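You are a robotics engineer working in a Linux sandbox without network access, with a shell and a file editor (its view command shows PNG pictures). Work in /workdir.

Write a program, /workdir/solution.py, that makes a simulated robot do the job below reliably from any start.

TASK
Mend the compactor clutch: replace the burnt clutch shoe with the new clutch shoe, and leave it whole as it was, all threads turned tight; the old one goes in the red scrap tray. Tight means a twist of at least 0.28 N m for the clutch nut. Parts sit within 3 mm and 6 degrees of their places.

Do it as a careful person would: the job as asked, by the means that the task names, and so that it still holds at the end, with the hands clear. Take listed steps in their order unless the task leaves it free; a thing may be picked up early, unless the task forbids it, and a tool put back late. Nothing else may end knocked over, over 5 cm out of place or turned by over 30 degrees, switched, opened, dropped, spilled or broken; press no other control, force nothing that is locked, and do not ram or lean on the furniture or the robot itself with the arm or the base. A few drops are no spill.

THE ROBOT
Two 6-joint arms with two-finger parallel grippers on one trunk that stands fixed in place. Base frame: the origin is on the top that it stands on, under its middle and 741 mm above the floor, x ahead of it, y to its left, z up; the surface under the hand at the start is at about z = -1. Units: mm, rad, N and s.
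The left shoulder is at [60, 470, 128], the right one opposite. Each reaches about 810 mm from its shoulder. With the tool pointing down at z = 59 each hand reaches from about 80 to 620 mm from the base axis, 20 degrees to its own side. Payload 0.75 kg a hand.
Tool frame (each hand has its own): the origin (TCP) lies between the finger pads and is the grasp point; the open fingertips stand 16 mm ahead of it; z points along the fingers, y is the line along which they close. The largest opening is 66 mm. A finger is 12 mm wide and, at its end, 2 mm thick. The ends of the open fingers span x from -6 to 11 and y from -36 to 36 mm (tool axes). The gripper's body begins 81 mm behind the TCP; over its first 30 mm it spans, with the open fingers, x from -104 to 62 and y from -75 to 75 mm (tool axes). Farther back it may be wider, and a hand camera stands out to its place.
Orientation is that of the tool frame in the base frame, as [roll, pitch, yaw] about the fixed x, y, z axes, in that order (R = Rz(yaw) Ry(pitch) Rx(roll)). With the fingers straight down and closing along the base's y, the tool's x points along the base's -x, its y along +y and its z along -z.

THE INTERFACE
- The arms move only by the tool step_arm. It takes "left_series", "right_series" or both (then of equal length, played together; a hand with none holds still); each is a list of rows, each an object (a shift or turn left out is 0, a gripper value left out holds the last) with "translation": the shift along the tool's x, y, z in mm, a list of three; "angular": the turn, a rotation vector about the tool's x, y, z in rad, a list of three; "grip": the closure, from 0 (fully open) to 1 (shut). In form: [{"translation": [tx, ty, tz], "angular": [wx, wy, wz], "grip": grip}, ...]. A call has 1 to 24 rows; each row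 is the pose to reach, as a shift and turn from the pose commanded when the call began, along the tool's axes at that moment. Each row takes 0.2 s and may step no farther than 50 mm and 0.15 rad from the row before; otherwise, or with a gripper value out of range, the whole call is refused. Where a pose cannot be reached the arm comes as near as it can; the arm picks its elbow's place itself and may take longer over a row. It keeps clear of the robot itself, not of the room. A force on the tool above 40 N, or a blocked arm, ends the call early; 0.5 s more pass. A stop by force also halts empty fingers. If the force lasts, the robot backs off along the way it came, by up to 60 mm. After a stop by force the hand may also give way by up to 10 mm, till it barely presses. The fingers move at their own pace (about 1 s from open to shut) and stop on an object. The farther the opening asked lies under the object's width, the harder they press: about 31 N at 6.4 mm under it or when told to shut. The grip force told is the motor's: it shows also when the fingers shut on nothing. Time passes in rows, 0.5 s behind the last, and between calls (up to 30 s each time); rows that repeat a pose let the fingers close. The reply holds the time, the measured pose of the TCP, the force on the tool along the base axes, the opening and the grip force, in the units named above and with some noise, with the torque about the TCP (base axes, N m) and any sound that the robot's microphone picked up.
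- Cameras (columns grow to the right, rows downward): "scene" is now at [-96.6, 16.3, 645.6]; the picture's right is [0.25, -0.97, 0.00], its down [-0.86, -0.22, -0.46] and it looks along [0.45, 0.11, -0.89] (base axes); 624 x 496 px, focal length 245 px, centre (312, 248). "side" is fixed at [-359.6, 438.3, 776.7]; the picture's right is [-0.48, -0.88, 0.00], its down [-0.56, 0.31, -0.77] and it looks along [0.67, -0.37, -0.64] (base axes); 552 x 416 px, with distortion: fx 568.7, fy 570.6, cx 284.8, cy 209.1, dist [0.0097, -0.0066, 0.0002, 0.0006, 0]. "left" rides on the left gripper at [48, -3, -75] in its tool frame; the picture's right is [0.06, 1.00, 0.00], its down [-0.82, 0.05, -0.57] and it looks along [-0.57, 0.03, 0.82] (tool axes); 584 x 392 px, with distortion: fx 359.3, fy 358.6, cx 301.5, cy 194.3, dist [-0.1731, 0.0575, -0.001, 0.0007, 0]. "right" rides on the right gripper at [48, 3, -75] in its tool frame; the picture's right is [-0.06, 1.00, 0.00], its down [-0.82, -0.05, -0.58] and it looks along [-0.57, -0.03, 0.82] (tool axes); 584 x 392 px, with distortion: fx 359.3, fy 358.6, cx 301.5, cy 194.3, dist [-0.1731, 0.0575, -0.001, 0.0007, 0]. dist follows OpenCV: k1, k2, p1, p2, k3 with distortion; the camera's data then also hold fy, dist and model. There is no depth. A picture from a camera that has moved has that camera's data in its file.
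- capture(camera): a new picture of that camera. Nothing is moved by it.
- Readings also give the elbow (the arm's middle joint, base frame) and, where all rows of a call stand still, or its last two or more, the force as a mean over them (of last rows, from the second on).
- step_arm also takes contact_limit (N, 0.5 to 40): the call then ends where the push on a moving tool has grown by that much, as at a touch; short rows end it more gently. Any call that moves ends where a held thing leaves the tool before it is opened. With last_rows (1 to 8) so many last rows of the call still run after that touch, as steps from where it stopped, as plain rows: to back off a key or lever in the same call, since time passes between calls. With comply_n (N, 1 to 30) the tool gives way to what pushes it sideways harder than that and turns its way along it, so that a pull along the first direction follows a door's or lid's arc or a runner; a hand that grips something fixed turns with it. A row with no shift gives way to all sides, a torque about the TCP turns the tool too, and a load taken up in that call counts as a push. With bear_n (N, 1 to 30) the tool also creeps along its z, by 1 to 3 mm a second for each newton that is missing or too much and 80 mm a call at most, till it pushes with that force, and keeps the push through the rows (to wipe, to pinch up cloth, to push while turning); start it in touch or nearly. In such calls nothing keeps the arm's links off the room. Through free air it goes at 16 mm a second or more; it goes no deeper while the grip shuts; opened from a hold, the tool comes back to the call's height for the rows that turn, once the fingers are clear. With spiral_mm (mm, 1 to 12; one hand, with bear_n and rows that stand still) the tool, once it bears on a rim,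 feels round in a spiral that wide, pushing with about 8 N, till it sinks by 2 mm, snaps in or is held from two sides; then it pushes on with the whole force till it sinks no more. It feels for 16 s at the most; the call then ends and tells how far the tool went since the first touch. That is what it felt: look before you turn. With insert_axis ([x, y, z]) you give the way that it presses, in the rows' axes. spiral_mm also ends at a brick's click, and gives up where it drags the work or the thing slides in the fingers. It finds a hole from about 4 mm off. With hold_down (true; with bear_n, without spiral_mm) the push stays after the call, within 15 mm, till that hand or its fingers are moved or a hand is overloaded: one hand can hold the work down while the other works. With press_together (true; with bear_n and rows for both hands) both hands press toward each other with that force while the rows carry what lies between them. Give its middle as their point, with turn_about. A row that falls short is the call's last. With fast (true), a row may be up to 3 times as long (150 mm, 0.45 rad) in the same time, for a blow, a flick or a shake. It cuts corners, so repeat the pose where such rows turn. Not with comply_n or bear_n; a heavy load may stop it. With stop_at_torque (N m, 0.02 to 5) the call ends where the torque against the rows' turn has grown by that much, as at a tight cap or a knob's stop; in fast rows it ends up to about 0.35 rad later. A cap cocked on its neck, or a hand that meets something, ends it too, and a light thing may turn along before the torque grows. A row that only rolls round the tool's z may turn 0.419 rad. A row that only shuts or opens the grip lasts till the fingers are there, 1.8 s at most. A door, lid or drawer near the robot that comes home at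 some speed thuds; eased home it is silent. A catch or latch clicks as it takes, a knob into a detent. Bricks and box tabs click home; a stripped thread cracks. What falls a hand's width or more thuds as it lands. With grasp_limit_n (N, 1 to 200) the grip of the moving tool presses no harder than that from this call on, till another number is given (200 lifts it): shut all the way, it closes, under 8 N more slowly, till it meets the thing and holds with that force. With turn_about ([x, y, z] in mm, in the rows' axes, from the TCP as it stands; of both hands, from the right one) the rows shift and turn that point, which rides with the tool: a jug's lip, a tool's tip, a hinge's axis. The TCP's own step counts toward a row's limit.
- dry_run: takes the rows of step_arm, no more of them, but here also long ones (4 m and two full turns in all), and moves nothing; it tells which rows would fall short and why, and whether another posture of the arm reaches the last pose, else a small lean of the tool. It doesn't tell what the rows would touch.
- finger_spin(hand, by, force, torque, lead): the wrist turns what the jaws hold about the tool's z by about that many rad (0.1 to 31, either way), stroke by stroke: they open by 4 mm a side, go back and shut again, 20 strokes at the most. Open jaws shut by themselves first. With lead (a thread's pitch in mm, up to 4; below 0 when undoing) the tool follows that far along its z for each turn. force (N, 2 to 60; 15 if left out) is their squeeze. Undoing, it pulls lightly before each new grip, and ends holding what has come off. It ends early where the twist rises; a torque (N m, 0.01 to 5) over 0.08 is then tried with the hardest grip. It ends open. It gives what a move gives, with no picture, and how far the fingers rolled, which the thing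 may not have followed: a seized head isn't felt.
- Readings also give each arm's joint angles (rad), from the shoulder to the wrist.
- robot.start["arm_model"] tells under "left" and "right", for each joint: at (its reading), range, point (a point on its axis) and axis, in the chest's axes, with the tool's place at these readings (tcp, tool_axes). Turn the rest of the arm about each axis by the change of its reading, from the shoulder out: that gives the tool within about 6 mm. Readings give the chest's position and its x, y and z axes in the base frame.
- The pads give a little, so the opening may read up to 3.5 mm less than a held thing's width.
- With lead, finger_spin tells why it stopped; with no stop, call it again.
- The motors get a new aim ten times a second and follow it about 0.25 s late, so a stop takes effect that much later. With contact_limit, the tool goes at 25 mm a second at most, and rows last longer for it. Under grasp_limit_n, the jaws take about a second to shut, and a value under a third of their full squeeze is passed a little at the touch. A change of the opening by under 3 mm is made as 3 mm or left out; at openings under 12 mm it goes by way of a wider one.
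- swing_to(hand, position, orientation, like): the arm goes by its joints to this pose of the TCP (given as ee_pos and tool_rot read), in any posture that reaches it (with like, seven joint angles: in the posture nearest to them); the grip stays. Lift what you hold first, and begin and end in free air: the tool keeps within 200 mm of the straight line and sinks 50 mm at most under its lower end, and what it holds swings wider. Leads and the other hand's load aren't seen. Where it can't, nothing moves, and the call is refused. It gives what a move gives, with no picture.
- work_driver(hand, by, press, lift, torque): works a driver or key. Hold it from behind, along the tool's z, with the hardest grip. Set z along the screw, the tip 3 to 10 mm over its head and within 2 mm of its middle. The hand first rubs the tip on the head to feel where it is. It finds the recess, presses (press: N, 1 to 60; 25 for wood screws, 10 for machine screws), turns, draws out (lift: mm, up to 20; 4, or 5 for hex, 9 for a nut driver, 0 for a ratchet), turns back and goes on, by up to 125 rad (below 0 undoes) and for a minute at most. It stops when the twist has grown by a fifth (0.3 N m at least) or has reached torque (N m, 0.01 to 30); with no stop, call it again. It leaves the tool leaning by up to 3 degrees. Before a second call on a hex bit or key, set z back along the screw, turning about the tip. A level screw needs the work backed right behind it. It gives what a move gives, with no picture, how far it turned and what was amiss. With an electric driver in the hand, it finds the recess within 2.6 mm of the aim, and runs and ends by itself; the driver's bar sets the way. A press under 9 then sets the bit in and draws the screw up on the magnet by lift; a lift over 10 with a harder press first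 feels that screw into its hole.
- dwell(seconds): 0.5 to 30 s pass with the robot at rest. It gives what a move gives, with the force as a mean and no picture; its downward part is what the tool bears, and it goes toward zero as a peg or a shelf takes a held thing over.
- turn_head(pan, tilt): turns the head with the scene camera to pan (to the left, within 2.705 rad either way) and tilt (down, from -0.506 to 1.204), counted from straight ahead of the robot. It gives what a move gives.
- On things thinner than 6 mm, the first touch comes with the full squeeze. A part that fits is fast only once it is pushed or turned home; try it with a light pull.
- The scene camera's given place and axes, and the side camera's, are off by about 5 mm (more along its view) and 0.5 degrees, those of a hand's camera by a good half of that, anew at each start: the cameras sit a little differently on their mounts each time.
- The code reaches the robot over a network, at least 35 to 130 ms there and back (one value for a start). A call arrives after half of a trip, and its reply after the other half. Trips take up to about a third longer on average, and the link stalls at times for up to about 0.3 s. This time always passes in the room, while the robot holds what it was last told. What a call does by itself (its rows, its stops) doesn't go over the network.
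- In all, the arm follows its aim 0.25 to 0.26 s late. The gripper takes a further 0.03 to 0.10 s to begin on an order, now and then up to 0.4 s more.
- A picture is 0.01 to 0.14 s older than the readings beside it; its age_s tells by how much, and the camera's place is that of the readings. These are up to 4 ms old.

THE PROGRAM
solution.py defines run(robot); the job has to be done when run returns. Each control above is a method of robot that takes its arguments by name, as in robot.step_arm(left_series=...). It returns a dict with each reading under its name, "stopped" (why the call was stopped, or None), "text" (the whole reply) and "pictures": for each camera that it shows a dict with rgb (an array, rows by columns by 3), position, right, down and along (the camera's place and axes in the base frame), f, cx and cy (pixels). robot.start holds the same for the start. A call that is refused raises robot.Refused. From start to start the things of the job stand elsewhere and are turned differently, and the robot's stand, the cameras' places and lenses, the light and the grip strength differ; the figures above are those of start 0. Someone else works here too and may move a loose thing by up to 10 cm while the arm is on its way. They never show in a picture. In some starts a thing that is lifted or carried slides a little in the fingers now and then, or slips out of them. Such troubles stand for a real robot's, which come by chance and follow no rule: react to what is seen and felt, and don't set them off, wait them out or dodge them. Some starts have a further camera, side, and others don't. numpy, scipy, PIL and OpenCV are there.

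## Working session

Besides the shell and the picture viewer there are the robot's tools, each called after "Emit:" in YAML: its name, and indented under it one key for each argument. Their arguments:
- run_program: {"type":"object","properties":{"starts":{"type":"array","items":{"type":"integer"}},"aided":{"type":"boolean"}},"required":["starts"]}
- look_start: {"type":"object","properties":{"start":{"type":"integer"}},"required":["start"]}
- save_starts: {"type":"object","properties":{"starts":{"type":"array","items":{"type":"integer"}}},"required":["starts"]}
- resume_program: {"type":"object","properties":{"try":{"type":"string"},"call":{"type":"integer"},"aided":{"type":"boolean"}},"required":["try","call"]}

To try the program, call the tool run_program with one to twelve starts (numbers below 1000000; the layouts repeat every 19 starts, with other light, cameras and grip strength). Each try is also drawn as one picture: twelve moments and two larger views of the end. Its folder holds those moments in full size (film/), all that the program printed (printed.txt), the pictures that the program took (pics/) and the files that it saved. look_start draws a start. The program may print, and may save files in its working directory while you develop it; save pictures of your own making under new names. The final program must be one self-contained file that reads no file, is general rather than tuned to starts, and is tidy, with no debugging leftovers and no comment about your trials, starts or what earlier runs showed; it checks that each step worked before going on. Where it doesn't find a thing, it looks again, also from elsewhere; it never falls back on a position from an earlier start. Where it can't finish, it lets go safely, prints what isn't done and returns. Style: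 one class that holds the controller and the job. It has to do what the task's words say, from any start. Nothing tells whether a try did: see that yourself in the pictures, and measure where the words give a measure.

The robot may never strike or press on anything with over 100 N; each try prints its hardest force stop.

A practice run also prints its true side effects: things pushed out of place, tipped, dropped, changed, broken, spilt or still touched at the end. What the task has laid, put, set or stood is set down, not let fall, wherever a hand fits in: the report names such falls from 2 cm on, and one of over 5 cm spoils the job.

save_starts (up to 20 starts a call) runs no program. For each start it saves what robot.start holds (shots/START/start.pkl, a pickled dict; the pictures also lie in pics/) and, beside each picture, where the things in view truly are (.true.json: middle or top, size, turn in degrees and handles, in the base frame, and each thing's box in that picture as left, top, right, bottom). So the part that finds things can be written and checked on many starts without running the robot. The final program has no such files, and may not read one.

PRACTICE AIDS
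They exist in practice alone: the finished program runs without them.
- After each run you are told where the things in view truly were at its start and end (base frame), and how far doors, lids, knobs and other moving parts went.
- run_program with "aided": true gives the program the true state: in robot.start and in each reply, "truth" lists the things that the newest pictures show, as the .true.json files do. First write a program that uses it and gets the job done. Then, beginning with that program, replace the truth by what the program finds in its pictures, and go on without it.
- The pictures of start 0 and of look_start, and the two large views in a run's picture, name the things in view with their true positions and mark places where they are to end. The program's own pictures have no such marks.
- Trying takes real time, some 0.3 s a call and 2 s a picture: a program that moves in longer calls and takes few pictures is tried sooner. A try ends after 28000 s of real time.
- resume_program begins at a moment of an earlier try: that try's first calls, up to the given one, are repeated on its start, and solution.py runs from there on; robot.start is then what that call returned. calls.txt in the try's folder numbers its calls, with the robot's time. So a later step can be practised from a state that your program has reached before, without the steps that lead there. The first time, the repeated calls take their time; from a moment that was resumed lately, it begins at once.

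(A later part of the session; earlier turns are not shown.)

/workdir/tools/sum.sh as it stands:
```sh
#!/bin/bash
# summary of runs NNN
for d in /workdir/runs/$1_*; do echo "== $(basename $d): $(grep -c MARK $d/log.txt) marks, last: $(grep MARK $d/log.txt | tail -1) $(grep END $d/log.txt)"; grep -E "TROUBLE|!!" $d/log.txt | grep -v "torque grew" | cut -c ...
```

Emit:
run_program:
  starts: [1,2,3,4,5,7,9,14]
  aided: true

```text
start 1: the program ran to its end; ended at 1089 s after 625 calls; force stops 0; side effects: none; picture: runs/028_start1/film.png
truly, at the start (base frame, mm): clutch shoe middle [252.0, 15.0, 0.0], turned -62.0 degrees; clutch drum middle [325.0, -87.0, 69.0], turned -75.0 degrees; belt sheave middle [325.0, -87.0, 87.0], turned -75.0 degrees; cup washer middle [325.0, -87.0, 103.0], turned -75.0 degrees; clutch nut middle [325.0, -87.0, 112.0], turned -75.0 degrees; red scrap tray top [325.0, 224.0, -6.0], turned -71.0 degrees; scrap tray middle [325.0, 224.0, 8.0], turned -71.0 degrees; leaflet middle [591.0, -103.0, 123.0], turned -77.0 degrees; spanner middle [485.0, -277.0, 9.0], turned -75.0 degrees
truly, at the end (base frame, mm): clutch shoe middle [235.0, 34.0, 2.0], turned -168.0 degrees; clutch drum middle [325.0, -86.0, 69.0], turned -76.0 degrees; belt sheave middle [200.0, -134.0, 19.0], turned -105.0 degrees; cup washer middle [348.0, -236.0, -6.0], turned -120.0 degrees; clutch nut middle [241.0, -212.0, -5.0], turned 29.0 degrees; burnt clutch shoe middle [331.0, 220.0, 4.0], turned -70.0 degrees; red scrap tray top [325.0, 224.0, -6.0], turned -71.0 degrees; scrap tray middle [325.0, 224.0, 8.0], turned -71.0 degrees; spanner middle [485.0, -277.0, 9.0], turned -75.0 degrees
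Stopped, as the sheave was not found. Not done: fit the sheave; fit the washer; screw the nut on and tighten it.

start 2: the program ran to its end; ended at 1286 s after 879 calls; force stops 0; side effects: none; picture: runs/028_start2/film.png
truly, at the start (base frame, mm): clutch shoe middle [421.0, 5.0, 8.0], turned -23.0 degrees; clutch drum middle [372.0, -115.0, 77.0], turned -80.0 degrees; belt sheave middle [372.0, -115.0, 95.0], turned -80.0 degrees; cup washer middle [372.0, -115.0, 111.0], turned -80.0 degrees; clutch nut middle [372.0, -115.0, 120.0], turned -80.0 degrees; red scrap tray top [399.0, 194.0, 2.0], turned -76.0 degrees; scrap tray middle [399.0, 194.0, 16.0], turned -76.0 degrees; spanner middle [514.0, -319.0, 17.0], turned -80.0 degrees; leaflet middle [673.0, -85.0, 131.0], turned -83.0 degrees
truly, at the end (base frame, mm): clutch shoe middle [334.0, -121.0, 54.0], turned -170.0 degrees; clutch shoe middle [397.0, -144.0, 54.0], turned -50.0 degrees; clutch shoe middle [385.0, -79.0, 54.0], turned 70.0 degrees; clutch drum middle [372.0, -115.0, 77.0], turned -86.0 degrees; belt sheave middle [372.0, -114.0, 95.0], turned -82.0 degrees; cup washer middle [372.0, -115.0, 111.0], turned -80.0 degrees; clutch nut middle [372.0, -115.0, 120.0], turned 175.0 degrees; burnt clutch shoe middle [407.0, 191.0, 12.0], turned -75.0 degrees; red scrap tray top [400.0, 194.0, 2.0], turned -76.0 degrees; spanner middle [514.0, -319.0, 17.0], turned -80.0 degrees; scrap tray middle [400.0, 194.0, 16.0], turned -76.0 degrees

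start 3: the program ran to its end; ended at 1223 s after 849 calls; force stops 0; side effects: none; picture: runs/028_start3/film.png
truly, at the start (base frame, mm): clutch shoe middle [236.0, -73.0, 9.0], turned 154.0 degrees; clutch drum middle [336.0, -111.0, 78.0], turned -93.0 degrees; belt sheave middle [336.0, -111.0, 96.0], turned -93.0 degrees; cup washer middle [336.0, -111.0, 112.0], turned -93.0 degrees; clutch nut middle [336.0, -111.0, 123.0], turned 32.0 degrees; red scrap tray top [432.0, 184.0, 3.0], turned -89.0 degrees; scrap tray middle [432.0, 184.0, 17.0], turned -89.0 degrees; spanner middle [429.0, -342.0, 18.0], turned -93.0 degrees; leaflet middle [623.0, -250.0, 132.0], turned -96.0 degrees
truly, at the end (base frame, mm): clutch shoe middle [297.0, -109.0, 55.0], turned 177.0 degrees; clutch shoe middle [353.0, -146.0, 55.0], turned -63.0 degrees; clutch shoe middle [357.0, -79.0, 55.0], turned 57.0 degrees; shoe cover middle [335.0, -111.0, 74.0], turned -93.0 degrees; clutch drum middle [336.0, -111.0, 78.0], turned -89.0 degrees; belt sheave middle [336.0, -111.0, 96.0], turned -91.0 degrees; cup washer middle [336.0, -112.0, 112.0], turned -27.0 degrees; clutch nut middle [336.0, -111.0, 121.0], turned 4.0 degrees; burnt clutch shoe middle [445.0, 181.0, 13.0], turned 90.0 degrees; red scrap tray top [432.0, 184.0, 3.0], turned -89.0 degrees; spanner middle [429.0, -342.0, 18.0], turned -93.0 degrees; scrap tray middle [432.0, 184.0, 17.0], turned -89.0 degrees; leaflet middle [623.0, -250.0, 132.0], turned -96.0 degrees

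start 4: the program ran to its end; ended at 1260 s after 854 calls; force stops 0; side effects: none; picture: runs/028_start4/film.png
truly, at the start (base frame, mm): clutch shoe middle [10.0, -127.0, 3.0], turned -130.0 degrees; clutch drum middle [295.0, -30.0, 72.0], turned -103.0 degrees; belt sheave middle [295.0, -30.0, 90.0], turned -103.0 degrees; cup washer middle [295.0, -30.0, 106.0], turned -103.0 degrees; clutch nut middle [295.0, -30.0, 117.0], turned 85.0 degrees; red scrap tray top [441.0, 244.0, -3.0], turned -99.0 degrees; scrap tray middle [441.0, 244.0, 10.0], turned -99.0 degrees; spanner middle [347.0, -273.0, 12.0], turned -103.0 degrees; leaflet middle [539.0, -158.0, 125.0], turned -103.0 degrees
truly, at the end (base frame, mm): clutch shoe middle [258.0, -21.0, 49.0], turned 167.0 degrees; shoe cover middle [295.0, -30.0, 68.0], turned -127.0 degrees; clutch drum middle [295.0, -30.0, 72.0], turned -66.0 degrees; belt sheave middle [296.0, -30.0, 90.0], turned -103.0 degrees; cup washer middle [295.0, -30.0, 106.0], turned -137.0 degrees; clutch nut middle [295.0, -30.0, 114.0], turned 77.0 degrees; burnt clutch shoe middle [447.0, 240.0, 7.0], turned -100.0 degrees; red scrap tray top [441.0, 244.0, -3.0], turned -99.0 degrees; spanner middle [347.0, -273.0, 12.0], turned -103.0 degrees; scrap tray middle [441.0, 244.0, 10.0], turned -99.0 degrees; leaflet middle [539.0, -158.0, 125.0], turned -103.0 degrees

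start 5: the program ran to its end; ended at 1084 s after 691 calls; force stops 0; side effects: none; picture: runs/028_start5/film.png
truly, at the start (base frame, mm): clutch shoe middle [462.0, 39.0, 9.0], turned 75.0 degrees; clutch drum middle [361.0, -63.0, 78.0], turned -88.0 degrees; belt sheave middle [361.0, -63.0, 96.0], turned -88.0 degrees; cup washer middle [361.0, -63.0, 112.0], turned -88.0 degrees; clutch nut middle [361.0, -63.0, 123.0], turned 106.0 degrees; red scrap tray top [431.0, 239.0, 3.0], turned -84.0 degrees; spanner middle [473.0, -284.0, 18.0], turned -88.0 degrees; scrap tray middle [431.0, 239.0, 16.0], turned -84.0 degrees; leaflet middle [644.0, -123.0, 132.0], turned -93.0 degrees
truly, at the end (base frame, mm): clutch shoe middle [322.0, -64.0, 55.0], turned -178.0 degrees; clutch shoe middle [381.0, -96.0, 55.0], turned -58.0 degrees; clutch shoe middle [379.0, -29.0, 55.0], turned 62.0 degrees; shoe cover middle [361.0, -63.0, 74.0], turned -89.0 degrees; clutch drum middle [361.0, -63.0, 78.0], turned -84.0 degrees; belt sheave middle [361.0, -62.0, 96.0], turned -89.0 degrees; cup washer middle [361.0, -63.0, 112.0], turned -59.0 degrees; clutch nut middle [361.0, -63.0, 121.0], turned 123.0 degrees; burnt clutch shoe middle [436.0, 237.0, 13.0], turned -80.0 degrees; red scrap tray top [431.0, 239.0, 3.0], turned -84.0 degrees; spanner middle [473.0, -284.0, 18.0], turned -88.0 degrees; scrap tray middle [431.0, 239.0, 16.0], turned -84.0 degrees

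start 7: the program ran to its end; ended at 1047 s after 676 calls; force stops 0; side effects: none; picture: runs/028_start7/film.png
truly, at the start (base frame, mm): clutch shoe middle [167.0, -228.0, 3.0], turned -109.0 degrees; clutch drum middle [251.0, -79.0, 72.0], turned -102.0 degrees; belt sheave middle [251.0, -79.0, 90.0], turned -102.0 degrees; cup washer middle [251.0, -79.0, 106.0], turned -102.0 degrees; clutch nut middle [251.0, -79.0, 118.0], turned 163.0 degrees; red scrap tray top [389.0, 199.0, -3.0], turned -98.0 degrees; leaflet middle [526.0, -191.0, 126.0], turned -102.0 degrees; spanner middle [309.0, -320.0, 12.0], turned -101.0 degrees; scrap tray middle [389.0, 199.0, 11.0], turned -98.0 degrees
truly, at the end (base frame, mm): clutch shoe middle [213.0, -71.0, 49.0], turned 168.0 degrees; clutch shoe middle [263.0, -115.0, 49.0], turned -72.0 degrees; shoe cover middle [251.0, -78.0, 68.0], turned -71.0 degrees; clutch drum middle [251.0, -79.0, 72.0], turned -100.0 degrees; belt sheave middle [252.0, -79.0, 90.0], turned -77.0 degrees; cup washer middle [251.0, -78.0, 106.0], turned -97.0 degrees; clutch nut middle [251.0, -79.0, 115.0], turned 132.0 degrees; burnt clutch shoe middle [386.0, 193.0, 7.0], turned -99.0 degrees; red scrap tray top [390.0, 199.0, -3.0], turned -98.0 degrees; spanner middle [309.0, -320.0, 12.0], turned -101.0 degrees; leaflet middle [526.0, -191.0, 126.0], turned -102.0 degrees; scrap tray middle [390.0, 199.0, 11.0], turned -98.0 degrees

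start 9: the program ran to its end; ended at 1039 s after 633 calls; force stops 0; side effects: none; picture: runs/028_start9/film.png
truly, at the start (base frame, mm): clutch shoe middle [256.0, -199.0, 0.0], turned 50.0 degrees; clutch drum middle [242.0, -60.0, 69.0], turned -89.0 degrees; belt sheave middle [242.0, -60.0, 87.0], turned -89.0 degrees; cup washer middle [242.0, -60.0, 103.0], turned -89.0 degrees; clutch nut middle [242.0, -60.0, 114.0], turned -22.0 degrees; red scrap tray top [316.0, 241.0, -6.0], turned -85.0 degrees; spanner middle [351.0, -283.0, 9.0], turned -89.0 degrees; scrap tray middle [316.0, 241.0, 8.0], turned -85.0 degrees; leaflet middle [557.0, -75.0, 123.0], turned -86.0 degrees
truly, at the end (base frame, mm): clutch shoe middle [203.0, -61.0, 46.0], turned -179.0 degrees; clutch drum middle [242.0, -61.0, 69.0], turned -66.0 degrees; belt sheave middle [241.0, -60.0, 87.0], turned -90.0 degrees; cup washer middle [241.0, -60.0, 103.0], turned -84.0 degrees; clutch nut middle [242.0, -60.0, 112.0], turned -105.0 degrees; burnt clutch shoe middle [316.0, 241.0, 4.0], turned -84.0 degrees; red scrap tray top [316.0, 241.0, -6.0], turned -85.0 degrees; spanner middle [351.0, -283.0, 9.0], turned -89.0 degrees; scrap tray middle [316.0, 241.0, 8.0], turned -85.0 degrees

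start 14: the program ran to its end; ended at 1136 s after 693 calls; force stops 0; side effects: none; picture: runs/028_start14/film.png
truly, at the start (base frame, mm): clutch shoe middle [95.0, 37.0, 4.0], turned -110.0 degrees; clutch drum middle [252.0, 99.0, 73.0], turned -75.0 degrees; belt sheave middle [252.0, 99.0, 91.0], turned -75.0 degrees; cup washer middle [252.0, 99.0, 107.0], turned -75.0 degrees; clutch nut middle [252.0, 99.0, 116.0], turned -75.0 degrees; red scrap tray top [254.0, 410.0, -2.0], turned -71.0 degrees; scrap tray middle [254.0, 410.0, 11.0], turned -71.0 degrees; leaflet middle [533.0, 162.0, 127.0], turned -76.0 degrees
truly, at the end (base frame, mm): clutch shoe middle [214.0, 89.0, 50.0], turned -165.0 degrees; clutch drum middle [252.0, 99.0, 73.0], turned -79.0 degrees; belt sheave middle [252.0, 100.0, 91.0], turned -102.0 degrees; cup washer middle [252.0, 99.0, 107.0], turned -102.0 degrees; clutch nut middle [252.0, 99.0, 116.0], turned 128.0 degrees; burnt clutch shoe middle [246.0, 402.0, 8.0], turned -69.0 degrees; red scrap tray top [254.0, 410.0, -2.0], turned -71.0 degrees; scrap tray middle [254.0, 410.0, 11.0], turned -71.0 degrees; leaflet middle [533.0, 162.0, 127.0], turned -76.0 degrees
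```

```bash
cd /workdir; tools/sum.sh 028 140 8
```

```text
== 028_start1: 10 marks, last: [554] MARK sheave on the clutch t=938 [625] END real 935 cpu 98
[356]   !! step_arm stopped in row 7 (right hand): the held thing left the tool; the commanded pose is now the measured one
[356]  TROUBLE in travel the new shoe slipped from the fingers | r [-70.1 106.   68.3] t0.9 F[ 0.5  1.3 -1.1] Tz0.0 gap0.0/19.2
[389] TROUBLE in take the new shoe is no longer where it was | r [52.7 -4.5 62.8] t13.2 F[-0.3 -2.2 12.2] Tz0.15 gap39.3/0.0
[568]   !! step_arm stopped in row 7 (right hand): the held thing left the tool; the commanded pose is now the measured one
[568]  TROUBLE in travel the sheave slipped from the fingers | r [-64.6 -36.4 135.3] t0.5 F[-1.4 -1.9 -0.3] Tz-0.02 gap9.2/0.0
[624] TROUBLE in find the sheave was not found | l [-37.7 366.3 211.8] t1.3 F[-1.   1.3 -0.6] Tz-0.05 gap65.9/0.0
== 028_start14: 12 marks, last: [571] MARK nut on the clutch t=927 [693] END real 986 cpu 28
[320]   !! force [-5.9  1.5 20.6]
== 028_start2: 13 marks, last: [803] MARK nut on the clutch t=1168 [879] END real 1101 cpu 30
[803] TROUBLE in pull_tight the twist rose only to 0.06 N m | r [  2.5  -1.5 139.8] t0.9 F[-1.2 -1.3 -0.5] Tz-0.03 gap33.2/0.0
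== 028_start3: 13 marks, last: [795] MARK nut on the clutch t=1141 [849] END real 1077 cpu 38
[289] TROUBLE in take the burnt shoe is no longer where it was | l [-89.4 121.8  45.8] t1.2 F[-1.   1.5  0. ] Tz0.02 gap38.9/0.0
[795] TROUBLE in pull_tight the twist rose only to 0.07 N m | r [  3.3   1.2 137.2] t0.5 F[0.8 0.7 0. ] Tz-0.01 gap33.0/0.1
== 028_start4: 13 marks, last: [775] MARK nut on the clutch t=1134 [854] END real 1092 cpu 31
[775] TROUBLE in pull_tight the twist rose only to 0.06 N m | r [  1.    2.4 138.8] t0.4 F[ 0.   0.5 -0.5] Tz0.0 gap33.0/0.0
== 028_start5: 13 marks, last: [594] MARK nut on the clutch t=927 [691] END real 925 cpu 29
[594] TROUBLE in run_down the nut is not seen on its thread | r [ -0.3   1.9 151.4] t0.5 F[ 1.8  2.7 -0.4] Tz-0.07 gap33.0/0.1
== 028_start7: 12 marks, last: [510] MARK nut on the clutch t=808 [676] END real 971 cpu 28
== 028_start9: 12 marks, last: [512] MARK nut on the clutch t=822 [633] END real 879 cpu 30
[94]   !! step_arm stopped in row 17 (right hand): the held thing left the tool; the commanded pose is now the measured one
[94]  TROUBLE in travel the nut slipped from the fingers | r [-95.7 -80.5  58.2] t0.1 F[ 0.2  2.1 -0.6] Tz0.05 gap0.0/25.5
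[374]   !! step_arm stopped in row 7 (right hand): the held thing left the tool; the commanded pose is now the measured one
[374]  TROUBLE in travel the drum slipped from the fingers | r [-99.  -74.6 141.5] t0.2 F[-0.5 -1.3  0.3] Tz0.05 gap0.0/17.2
```

```bash
cd /workdir && wc -l src/*.py && cat src/a_head.py src/b_geom.py
```

```text
   45 src/a_head.py
  413 src/b_geom.py
  100 src/c_models.py
  294 src/d_ctrl.py
  302 src/e_look.py
  335 src/f_hand.py
   32 src/g_job.py
    4 src/z_run.py
 1525 total
"""Replace the burnt shoe of a compactor clutch.

The robot takes the stack apart (nut, washer, sheave, drum, cover), parks the parts on the table,
swaps the shoe and builds the stack up again. Where one arm cannot reach both ends of a part's
way, it leaves the part on the table for the other. Every pose comes from fitting the parts' edges
in the hand cameras' pictures; the same fits calibrate the arms, whose readings are off by some
degrees. Units are mm, rad, N and N m.
"""
from types import SimpleNamespace

import cv2
import numpy as np
from scipy.ndimage import maximum_filter
from scipy.optimize import least_squares
from scipy.spatial.transform import Rotation

UP = np.array([0.0, 0.0, 1.0])

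# The arms.
TICK = 2 * np.pi / 4096                                       # resolution of the joint readings
FRICTION = np.array([5, 11, 7.5, 2.5, 2, 5]) * 1e-3           # lag of a moving joint behind its aim
JITTER = np.array([1.8, 1.3, 3.5, 1.6, 3.2, 3]) * 1e-3        # scatter of where it comes to rest
GIVE = np.array([0, 4.5, 4.0, 0, 0, 0]) * 1e-6                # a joint's sag for each N mm of load
JOINT_DOUBT = np.radians([2.0, 0.7, 0.9, 2.5, 2.5, 2.5])      # how far a joint's reading may be off
WRIST = np.array([0.0, 0.0, -200.0])                          # in the tool's frame
ROLL = 2.85                                                   # usable roll of the wrist, either way
OPEN = 66.0
FINGERTIP = 16.0                                              # ahead of the TCP
# A finger's corners, y counted from its pad: the tip's two, then points on its long edges.
FINGER = np.array([[8.26, -0.1, 16], [-1.27, -0.13, 16], [-23.83, 6.27, -45],
                   [8.69, 2.43, 15], [15.65, 17.91, -20]])

# The pictures.
EDGE_NOISE = 1.0                                              # px, generous as neighbours err alike
CELL = 4.0                                                    # of the table's plan
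PLAN = np.dstack(np.meshgrid(np.arange(-200, 800, CELL), np.arange(-700, 700, CELL)))

# The job; heights count from the table.
SEAT, TABLE, TRAY = "on the clutch", "on the table", "in the scrap tray"
PLATE_HALF, PLATE_TOP = np.array([65.0, 55.0]), 10.8
TRAY_HALF, TRAY_FLOOR, TRAY_RIM = np.array([80.0, 60.0]), 4.0, 35.0
HUB_TOP, PIN_TOP, SHAFT_TOP = 46.0, 60.5, 128.9
SHOE_MIDDLE = 38.4                                            # from the shaft's axis
PITCH = 1.75
TIGHT, AMPLE = 0.28, 0.34                                     # the nut's twist: what is needed, what is aimed at

# ---------------------------------------------------------------- poses (4 x 4 matrices)

def pose(shift=(0, 0, 0), turn=(0, 0, 0)):
    """The pose with this shift and this rotation vector."""
    T = np.eye(4)
    T[:3, :3] = cv2.Rodrigues(np.array(turn, float))[0]
    T[:3, 3] = shift
    return T


def inverse(T):
    I = np.eye(4)
    I[:3, :3] = T[:3, :3].T
    I[:3, 3] = -T[:3, :3].T @ T[:3, 3]
    return I


def apply(T, points):
    return np.asarray(points, float) @ T[:3, :3].T + T[:3, 3]


def turn_of(T):
    return Rotation.from_matrix(T[:3, :3]).as_rotvec()


def twist_of(T):
    """Shift and rotation vector of a pose as six numbers."""
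    return np.r_[T[:3, 3], turn_of(T)]


def yaw_of(T):
    return np.arctan2(T[1, 0], T[0, 0])


def tilt_of(T):
    return np.arccos(min(1.0, abs(T[2, 2])))


def wrap(angle, period=2 * np.pi):
    return (angle + period / 2) % period - period / 2


def heading(angle):
    return np.array([np.cos(angle), np.sin(angle), 0.0])


def upright(place, yaw=0.0):
    return pose(place, (0, 0, yaw))


def downward(place, yaw):
    """Tool pose with the fingers straight down and the camera looking along this yaw."""
    return upright(place, yaw) @ np.diag([-1.0, 1.0, -1.0, 1.0])


def raised(T, height):
    return pose(UP * height) @ T


def apart(places, place):
    """Level distance."""
    return np.linalg.norm(np.asarray(places)[..., :2] - place[:2], axis=-1)


def within(T, half, places):
    """Which places lie in the level rectangle with these half sides about the pose."""
    return (np.abs((places[..., :2] - T[:2, 3]) @ T[:2, :2]) < half).all(-1)


def excess(value):
    return np.maximum(value, 0)


def between(A, B, share):
    T = A @ pose(turn=turn_of(inverse(A) @ B) * share)
    T[:3, 3] = A[:3, 3] + (B[:3, 3] - A[:3, 3]) * share
    return T


# ---------------------------------------------------------------- arm kinematics

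def forward(arm, q):
    """Tool pose at joint angles q, and its Jacobian (shift over turn)."""
    T = np.eye(4)
    points, axes = [], []
    for point, axis, angle in zip(arm.points, arm.axes, q):
        points.append(T[:3, :3] @ point + T[:3, 3])
        axes.append(T[:3, :3] @ axis)
        step = pose(turn=axis * angle)
        step[:3, 3] = point - step[:3, :3] @ point
        T = T @ step
    T = T @ arm.home
    axes = np.array(axes)
    return T, np.vstack([np.cross(axes, T[:3, 3] - np.array(points)).T, axes.T])


def backward(arm, goal, q):
    """Joint angles near q that give the pose, or None if there are none."""
    weight = np.array([1, 1, 1, 200, 200, 200.0])
    q = np.array(q, float)
    for _ in range(40):
        T, J = forward(arm, q)
        error = np.r_[goal[:3, 3] - T[:3, 3], turn_of(goal @ inverse(T))] * weight
        if np.linalg.norm(error) < 0.005:
            return q
        J = J * weight[:, None]
        step = np.linalg.solve(J.T @ J + np.eye(6), J.T @ error)
        q += step / max(1.0, np.abs(step).max() / 0.4)
    return None


# ---------------------------------------------------------------- pictures

def view_of(picture):
    """A picture made ready for searching."""
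    smooth = cv2.GaussianBlur(np.asarray(picture["rgb"], np.float32), (0, 0), 0.7)
    grain = np.median(np.linalg.norm(smooth[:, 1:] - smooth[:, :-1], axis=2))
    clear = np.zeros(smooth.shape[:2], np.uint8)
    clear[4:-4, 4:-4] = 1
    return SimpleNamespace(
        smooth=smooth, faint=max(2.5, 2.5 * grain), clear=clear, camera=camera_pose(picture),
        focus=np.array([picture["f"], picture.get("fy", picture["f"])]),
        centre=np.array([picture["cx"], picture["cy"]]), dist=picture.get("dist", np.zeros(5)))


def camera_pose(picture):
    T = np.eye(4)
    axes = np.array([picture["right"], picture["down"], picture["along"]], float).T
    T[:3, :3] = Rotation.from_matrix(axes).as_matrix()
    T[:3, 3] = picture["position"]
    return T


def project(view, points):
    """Pixels of points that are given in the camera's frame."""
    depth = np.maximum(points[..., 2], 1.0)
    x, y = points[..., 0] / depth, points[..., 1] / depth
    k1, k2, p1, p2, k3 = view.dist
    r2 = np.minimum(x * x + y * y, 4.0)
    gain = 1 + r2 * (k1 + r2 * (k2 + r2 * k3))
    u = x * gain + 2 * p1 * x * y + p2 * (r2 + 2 * x * x)
    v = y * gain + 2 * p2 * x * y + p1 * (r2 + 2 * y * y)
    return np.stack([u, v], -1) * view.focus + view.centre


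def sample(image, pixels):
    """Interpolated values of the image at an array of pixels."""
    flat = np.asarray(pixels, np.float32).reshape(-1, 2)
    rows = np.resize(flat, ((len(flat) + 999) // 1000 + 1, 1000, 2))
    values = cv2.remap(image, rows, None, cv2.INTER_LINEAR, borderMode=cv2.BORDER_REPLICATE)
    return values.reshape(-1, *image.shape[2:])[:len(flat)].reshape(*pixels.shape[:-1], *image.shape[2:])


def in_sight(view, pixels):
    """Which pixels lie in the picture and are not masked."""
    height, width = view.clear.shape
    u = np.clip(np.round(pixels[..., 0]), 0, width - 1).astype(int)
    v = np.clip(np.round(pixels[..., 1]), 0, height - 1).astype(int)
    return view.clear[v, u] > 0


def colours_at(view, places, z):
    """The picture's colours at level places, and which of them are in sight."""
    points = np.concatenate([places[..., :2], np.full((*places.shape[:-1], 1), z)], -1)
    seen = apply(inverse(view.camera), points)
    pixels = project(view, seen)
    return sample(view.smooth, pixels), in_sight(view, pixels) & (seen[..., 2] > 20)


def kinds_at(view, z):
    """The table's plan at the level z, sorted by colour. Colours count relative to the table's own."""
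    colours, shown = colours_at(view, PLAN, z)
    middle = shown & (apart(PLAN, np.array([200, 0])) < 280)
    tint = np.log((colours + 8) / (np.median(colours[middle], axis=0) + 8))
    red, green, blue = np.moveaxis(tint, -1, 0)
    return SimpleNamespace(
        bare=shown & (tint.std(-1) < 0.055) & (np.abs(green) < 0.5),
        red=shown & (red - green > 0.65), dark=shown & (red < -0.3) & (red - green < 0.45),
        yellow=shown & (green - blue > 0.35) & (red - green < 0.55) & (green > -0.3))


def share_around(mask, inner, outer):
    """For each cell of the plan, the share of a ring around it that the mask covers."""
    span = np.arange(-(outer // CELL), outer // CELL + 1) * CELL
    radius = np.hypot(*np.meshgrid(span, span))
    kernel = np.float32((radius >= inner) & (radius <= outer))
    return cv2.filter2D(np.float32(mask), -1, kernel / kernel.sum())


def peaks(score, size, least, count):
    """Indices of the few highest scores that lie more than size cells apart."""
    score, found = score.copy(), []
    while len(found) < count and score.max() > least:
        row, column = np.unravel_index(score.argmax(), score.shape)
        score[max(row - size, 0):row + size + 1, max(column - size, 0):column + size + 1] = least
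        found.append((row, column))
    return found


def room_in(mask):
    """For each cell of the plan, how far it lies inside the mask."""
    return cv2.distanceTransform(np.uint8(mask), cv2.DIST_L2, 5) * CELL


def relief(mask, eye):
    """How high things can be that cover the mask as seen from the eye, if their fronts lean back a little."""
    def covered(places):
        return sample(np.float32(mask), (places - PLAN[0, 0]) / CELL) > 0.5

    outward = PLAN - eye[:2]
    direction = outward / np.linalg.norm(outward, axis=-1, keepdims=True)
    heights, solid = 25.0 * mask, mask
    for z in range(10, 260, 10):
        solid = solid & covered(PLAN + outward * z / (eye[2] - z)) & covered(PLAN - direction * z / 2)
        heights += 10 * solid
    return heights


# ---------------------------------------------------------------- edge models

def ring(radius, z, side="all", centre=(0, 0), half=np.pi):
    """A level circle or arc; side tells whether its near part, its far part or all of it shows."""
    count = int(np.clip(radius * half, 28, 130))
    angle = ((np.arange(count) + 0.5) / count * 2 - 1) * half
    out = np.c_[np.cos(angle), np.sin(angle), np.zeros(count)]
    facing = {"near": 1, "far": -1, "all": 0}[side]
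    return out * radius + [*centre, z], np.cross(UP, out), out * facing


def line(start, end, count, facing=(0, 0, 0)):
    """A straight edge that shows from the side that it is facing."""
    start, end = np.array(start, float), np.array(end, float)
    points = start + (end - start) * ((np.arange(count) + 0.5) / count)[:, None]
    along = (end - start) / np.linalg.norm(end - start)
    return points, np.tile(along, (count, 1)), np.tile(np.array(facing, float), (count, 1))


def shape(edges, solids=()):
    """Edges, and upright cylinders (x, y, radius, bottom, top) that may hide them."""
    points, tangents, facing = (np.concatenate(column) for column in zip(*edges))
    return SimpleNamespace(points=points, tangents=tangents, facing=facing, solids=list(solids))


def moved_edges(T, model):
    return apply(T, model.points), model.tangents @ T[:3, :3].T, model.facing @ T[:3, :3].T


def moved_solids(T, solids):
    return [(*apply(T, [x, y, bottom])[:2], radius, *apply(T, [[x, y, bottom], [x, y, top]])[:, 2])
            for x, y, radius, bottom, top in solids]


def hidden(points, eye, solids):
    """Which points are behind one of the cylinders as seen from the eye."""
    sight = eye - points
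    rise = np.where(np.abs(sight[:, 2]) < 1e-6, 1e-6, sight[:, 2])
    behind = np.zeros(len(points), bool)
    for x, y, radius, bottom, top in solids:
        ends = np.clip((np.array([[bottom + 0.3], [top - 0.3]]) - points[:, 2]) / rise, 0, 1)
        first, last = ends.min(0), ends.max(0)
        offset = points[:, :2] - [x, y]
        nearest = -(offset * sight[:, :2]).sum(1) / ((sight[:, :2] ** 2).sum(1) + 1e-9)
        nearest = np.clip(nearest, first, last)[:, None]
        behind |= (last > first) & (np.linalg.norm(offset + sight[:, :2] * nearest, axis=1) < radius - 0.4)
    return behind


def outline(view, model, seen):
    """The model's visible edge points with their pixels and normals; seen is its pose in the camera."""
    eye = inverse(seen)[:3, 3]
    shows = ((eye - model.points) * model.facing).sum(1) >= 0
    shows &= ~hidden(model.points, eye, model.solids)
    pixels = project(view, apply(seen, model.points))
    along = project(view, apply(seen, model.points + 0.1 * model.tangents)) - pixels
    normals = along[:, ::-1] * [-1, 1] / (np.linalg.norm(along, axis=1, keepdims=True) + 1e-9)
    return model.points[shows], pixels[shows], normals[shows]


def nearest_edges(view, pixels, normals, reach):
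    """For each pixel the offset along its normal to the likeliest edge, and whether there is one."""
    steps = np.arange(-reach - 1, reach + 1.01, 0.5)
    across = pixels[:, None] + normals[:, None] * steps[:, None]
    along = (normals[:, ::-1] * [-1.3, 1.3])[:, None]
    profile = sum(sample(view.smooth, across + k * along) for k in (-1, 0, 1)) / 3
    slope = np.linalg.norm(profile[:, 2:] - profile[:, :-2], axis=2)
    middle, steps = slope[:, 1:-1], steps[2:-2]
    peak = (middle >= slope[:, 2:]) & (middle > slope[:, :-2]) & (middle > view.faint)
    merit = np.where(peak, np.sqrt(middle) * np.exp(-(steps / reach) ** 2), 0)
    best, rows = merit.argmax(1), np.arange(len(pixels))
    before, here, after = (slope[rows, best + k] for k in range(3))
    offset = steps[best] + 0.25 * (before - after) / np.minimum(before - 2 * here + after, -1e-6)
    return offset, merit.max(1) > 0


def fit_edges(view, model, guess, spread, reaches=(7, 5, 3, 2), pivot=(0, 0, 0)):
    """Refine a model's pose in the camera. spread is the doubt in its six coordinates about the pivot."""
    about = pose(pivot)
    spread = np.array(spread, float)

    def seen_at(x):
        return guess @ about @ pose(x[:3], x[3:]) @ inverse(about)

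    x = np.zeros(6)
    fit = SimpleNamespace(seen=guess, support=0.0, count=0, doubt=np.diag(spread ** 2))
    for reach in reaches:
        points, pixels, normals = outline(view, model, seen_at(x))
        shown = in_sight(view, pixels)
        if shown.sum() < 12:
            return fit
        offset, found = nearest_edges(view, pixels[shown], normals[shown], reach)
        points, normals = points[shown][found], normals[shown][found]
        targets = pixels[shown][found] + normals * offset[found, None]

        def misses(x):
            return ((project(view, apply(seen_at(x), points)) - targets) * normals).sum(1)

        for _ in range(4):
            miss = misses(x)
            J = np.array([(misses(x + d) - miss) / d.sum() for d in np.diag([.01] * 3 + [1e-4] * 3)]).T
            weight = 1 / (1 + (miss / (reach / 4)) ** 2) / EDGE_NOISE ** 2
            information = J.T @ (J * weight[:, None]) + np.diag(spread ** -2)
            x = x - np.linalg.solve(information, J.T @ (weight * miss) + x / spread ** 2)
        count = int((np.abs(misses(x)) < max(0.9, 0.3 * view.focus[0] / apply(guess, pivot)[2])).sum())
        fit = SimpleNamespace(seen=seen_at(x), support=count / shown.sum(), count=count,
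                              doubt=np.linalg.inv(information))
    return fit


def edge_field(image, faint, blur):
    """Per pixel the doubled direction of the nearby edges, of length 1 on a clear edge."""
    dx = cv2.Sobel(image, cv2.CV_32F, 1, 0) / 8
    dy = cv2.Sobel(image, cv2.CV_32F, 0, 1) / 8
    xx, yy, xy = (cv2.GaussianBlur((a * b).sum(2), (0, 0), blur) for a, b in ((dx, dx), (dy, dy), (dx, dy)))
    return np.dstack([xx - yy, 2 * xy]) / (xx + yy + (1.3 * faint) ** 2)[..., None]


def scan_edges(view, model, guess, shifts, blur, keep=3):
    """Try the model at all these shifts (in its own frame); give the best few poses that lie apart."""
    points, _, normals = outline(view, model, guess)
    thin = max(1, len(points) // 120)
    points, normals = points[::thin], normals[::thin]
    doubled = np.c_[normals[:, 0] ** 2 - normals[:, 1] ** 2, 2 * normals[:, 0] * normals[:, 1]]
    pixels = project(view, apply(guess, points + shifts[:, None]))
    shown = in_sight(view, pixels)
    score = ((sample(edge_field(view.smooth, view.faint, blur), pixels) * doubled).sum(2) * shown).sum(1)
    score /= np.maximum(shown.sum(1), 0.6 * len(points))
    near = 3 * blur * guess[2, 3] / view.focus[0]
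    poses = []
    for _ in range(keep):
        best = shifts[score.argmax()]
        poses.append(guess @ pose(best))
        score[apart(shifts, best) < near] = -1
    return poses


def face_scores(view, part, places, z):
    """How well the part's top face fits at each of its yaws and places (1 mm apart), standing at the level z."""
    colours, shown = colours_at(view, places, z + part.face)
    field = edge_field(colours, view.faint, 1.3) * shown[..., None]
    on_face = np.abs(part.model.points[:, 2] - part.face) < 0.4
    half = int(part.radius) + 2
    scores = []
    for yaw in part.yaws:
        points, tangents, _ = (column[on_face] for column in moved_edges(upright((half, half, 0), yaw), part.model))
        tx, ty = tangents[:, :2].T
        kernel = np.zeros((2 * half + 1, 2 * half + 1, 2), np.float32)
        np.add.at(kernel, tuple(np.round(points[:, 1::-1]).astype(int).T), np.c_[ty * ty - tx * tx, -2 * tx * ty])
        scores.append(sum(cv2.filter2D(field[..., k], -1, kernel[..., k]) for k in (0, 1)) / len(points))
    return np.array(scores)


def grid(radius, step, levels=(0,)):
    """Level shifts within a radius, at each of the heights."""
    span = np.arange(-(radius // step), radius // step + 1) * step
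    shifts = np.array(np.meshgrid(span, span, levels), float).reshape(3, -1).T
    return shifts[np.hypot(shifts[:, 0], shifts[:, 1]) <= radius]


# ---------------------------------------------------------------- the hand

def hand_points(gap):
    """Points on the outside of the fingers, the camera and the gripper's body, in the tool's frame."""
    fingers = [(x, side * (gap / 2 + 2.4 + 0.44 * up), FINGERTIP - up)
               for up in range(0, 100, 15) for side in (1, -1) for x in (-1.3 - 0.37 * up, 8.3 + 0.2 * up)]
    camera = [(x, y, -62) for x in (35, 65) for y in (-22, 0, 22)]
    body = [(x, y, -81) for x in np.linspace(-104, 62, 8) for y in np.linspace(-75, 75, 7)]
    return np.array(fingers + camera + body)


def finger_edges(gap):
    """The fingers' outlines in the tool's frame."""
    edges = []
    for side in (1, -1):
        near, far, inner, heel, outer = (FINGER + [0, gap / 2, 0]) * [1, side, 1]
        edges += [line(0.85 * near + 0.15 * far, 0.15 * near + 0.85 * far, 14),
                  line(0.97 * far + 0.03 * inner, inner, 30), line(0.97 * heel + 0.03 * outer, outer, 25)]
    return shape(edges)


def mask_fingers(view, mount, gap):
    """Take the fingers out of the part of the picture that is searched."""
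    cover = np.zeros_like(view.clear)
    height, width = cover.shape
    for side in (1, -1):
        near, far, inner, heel, outer = (FINGER + [0, gap / 2, 0]) * [1, side, 1]
        corners = [outer, heel, near, far, (far + inner) / 2, inner, inner + 0.15 * (inner - far)]
        pixels = project(view, apply(inverse(mount), corners))
        border = width * (1 + 3 * side)
        rest = [[pixels[-1, 0], 2 * height], [border, 2 * height], [border, pixels[0, 1] - 30]]
        cv2.fillPoly(cover, [np.round(np.vstack([pixels, rest])).astype(np.int32)], 1)
    view.clear[cv2.dilate(cover, np.ones((7, 7), np.uint8)) > 0] = 0
```

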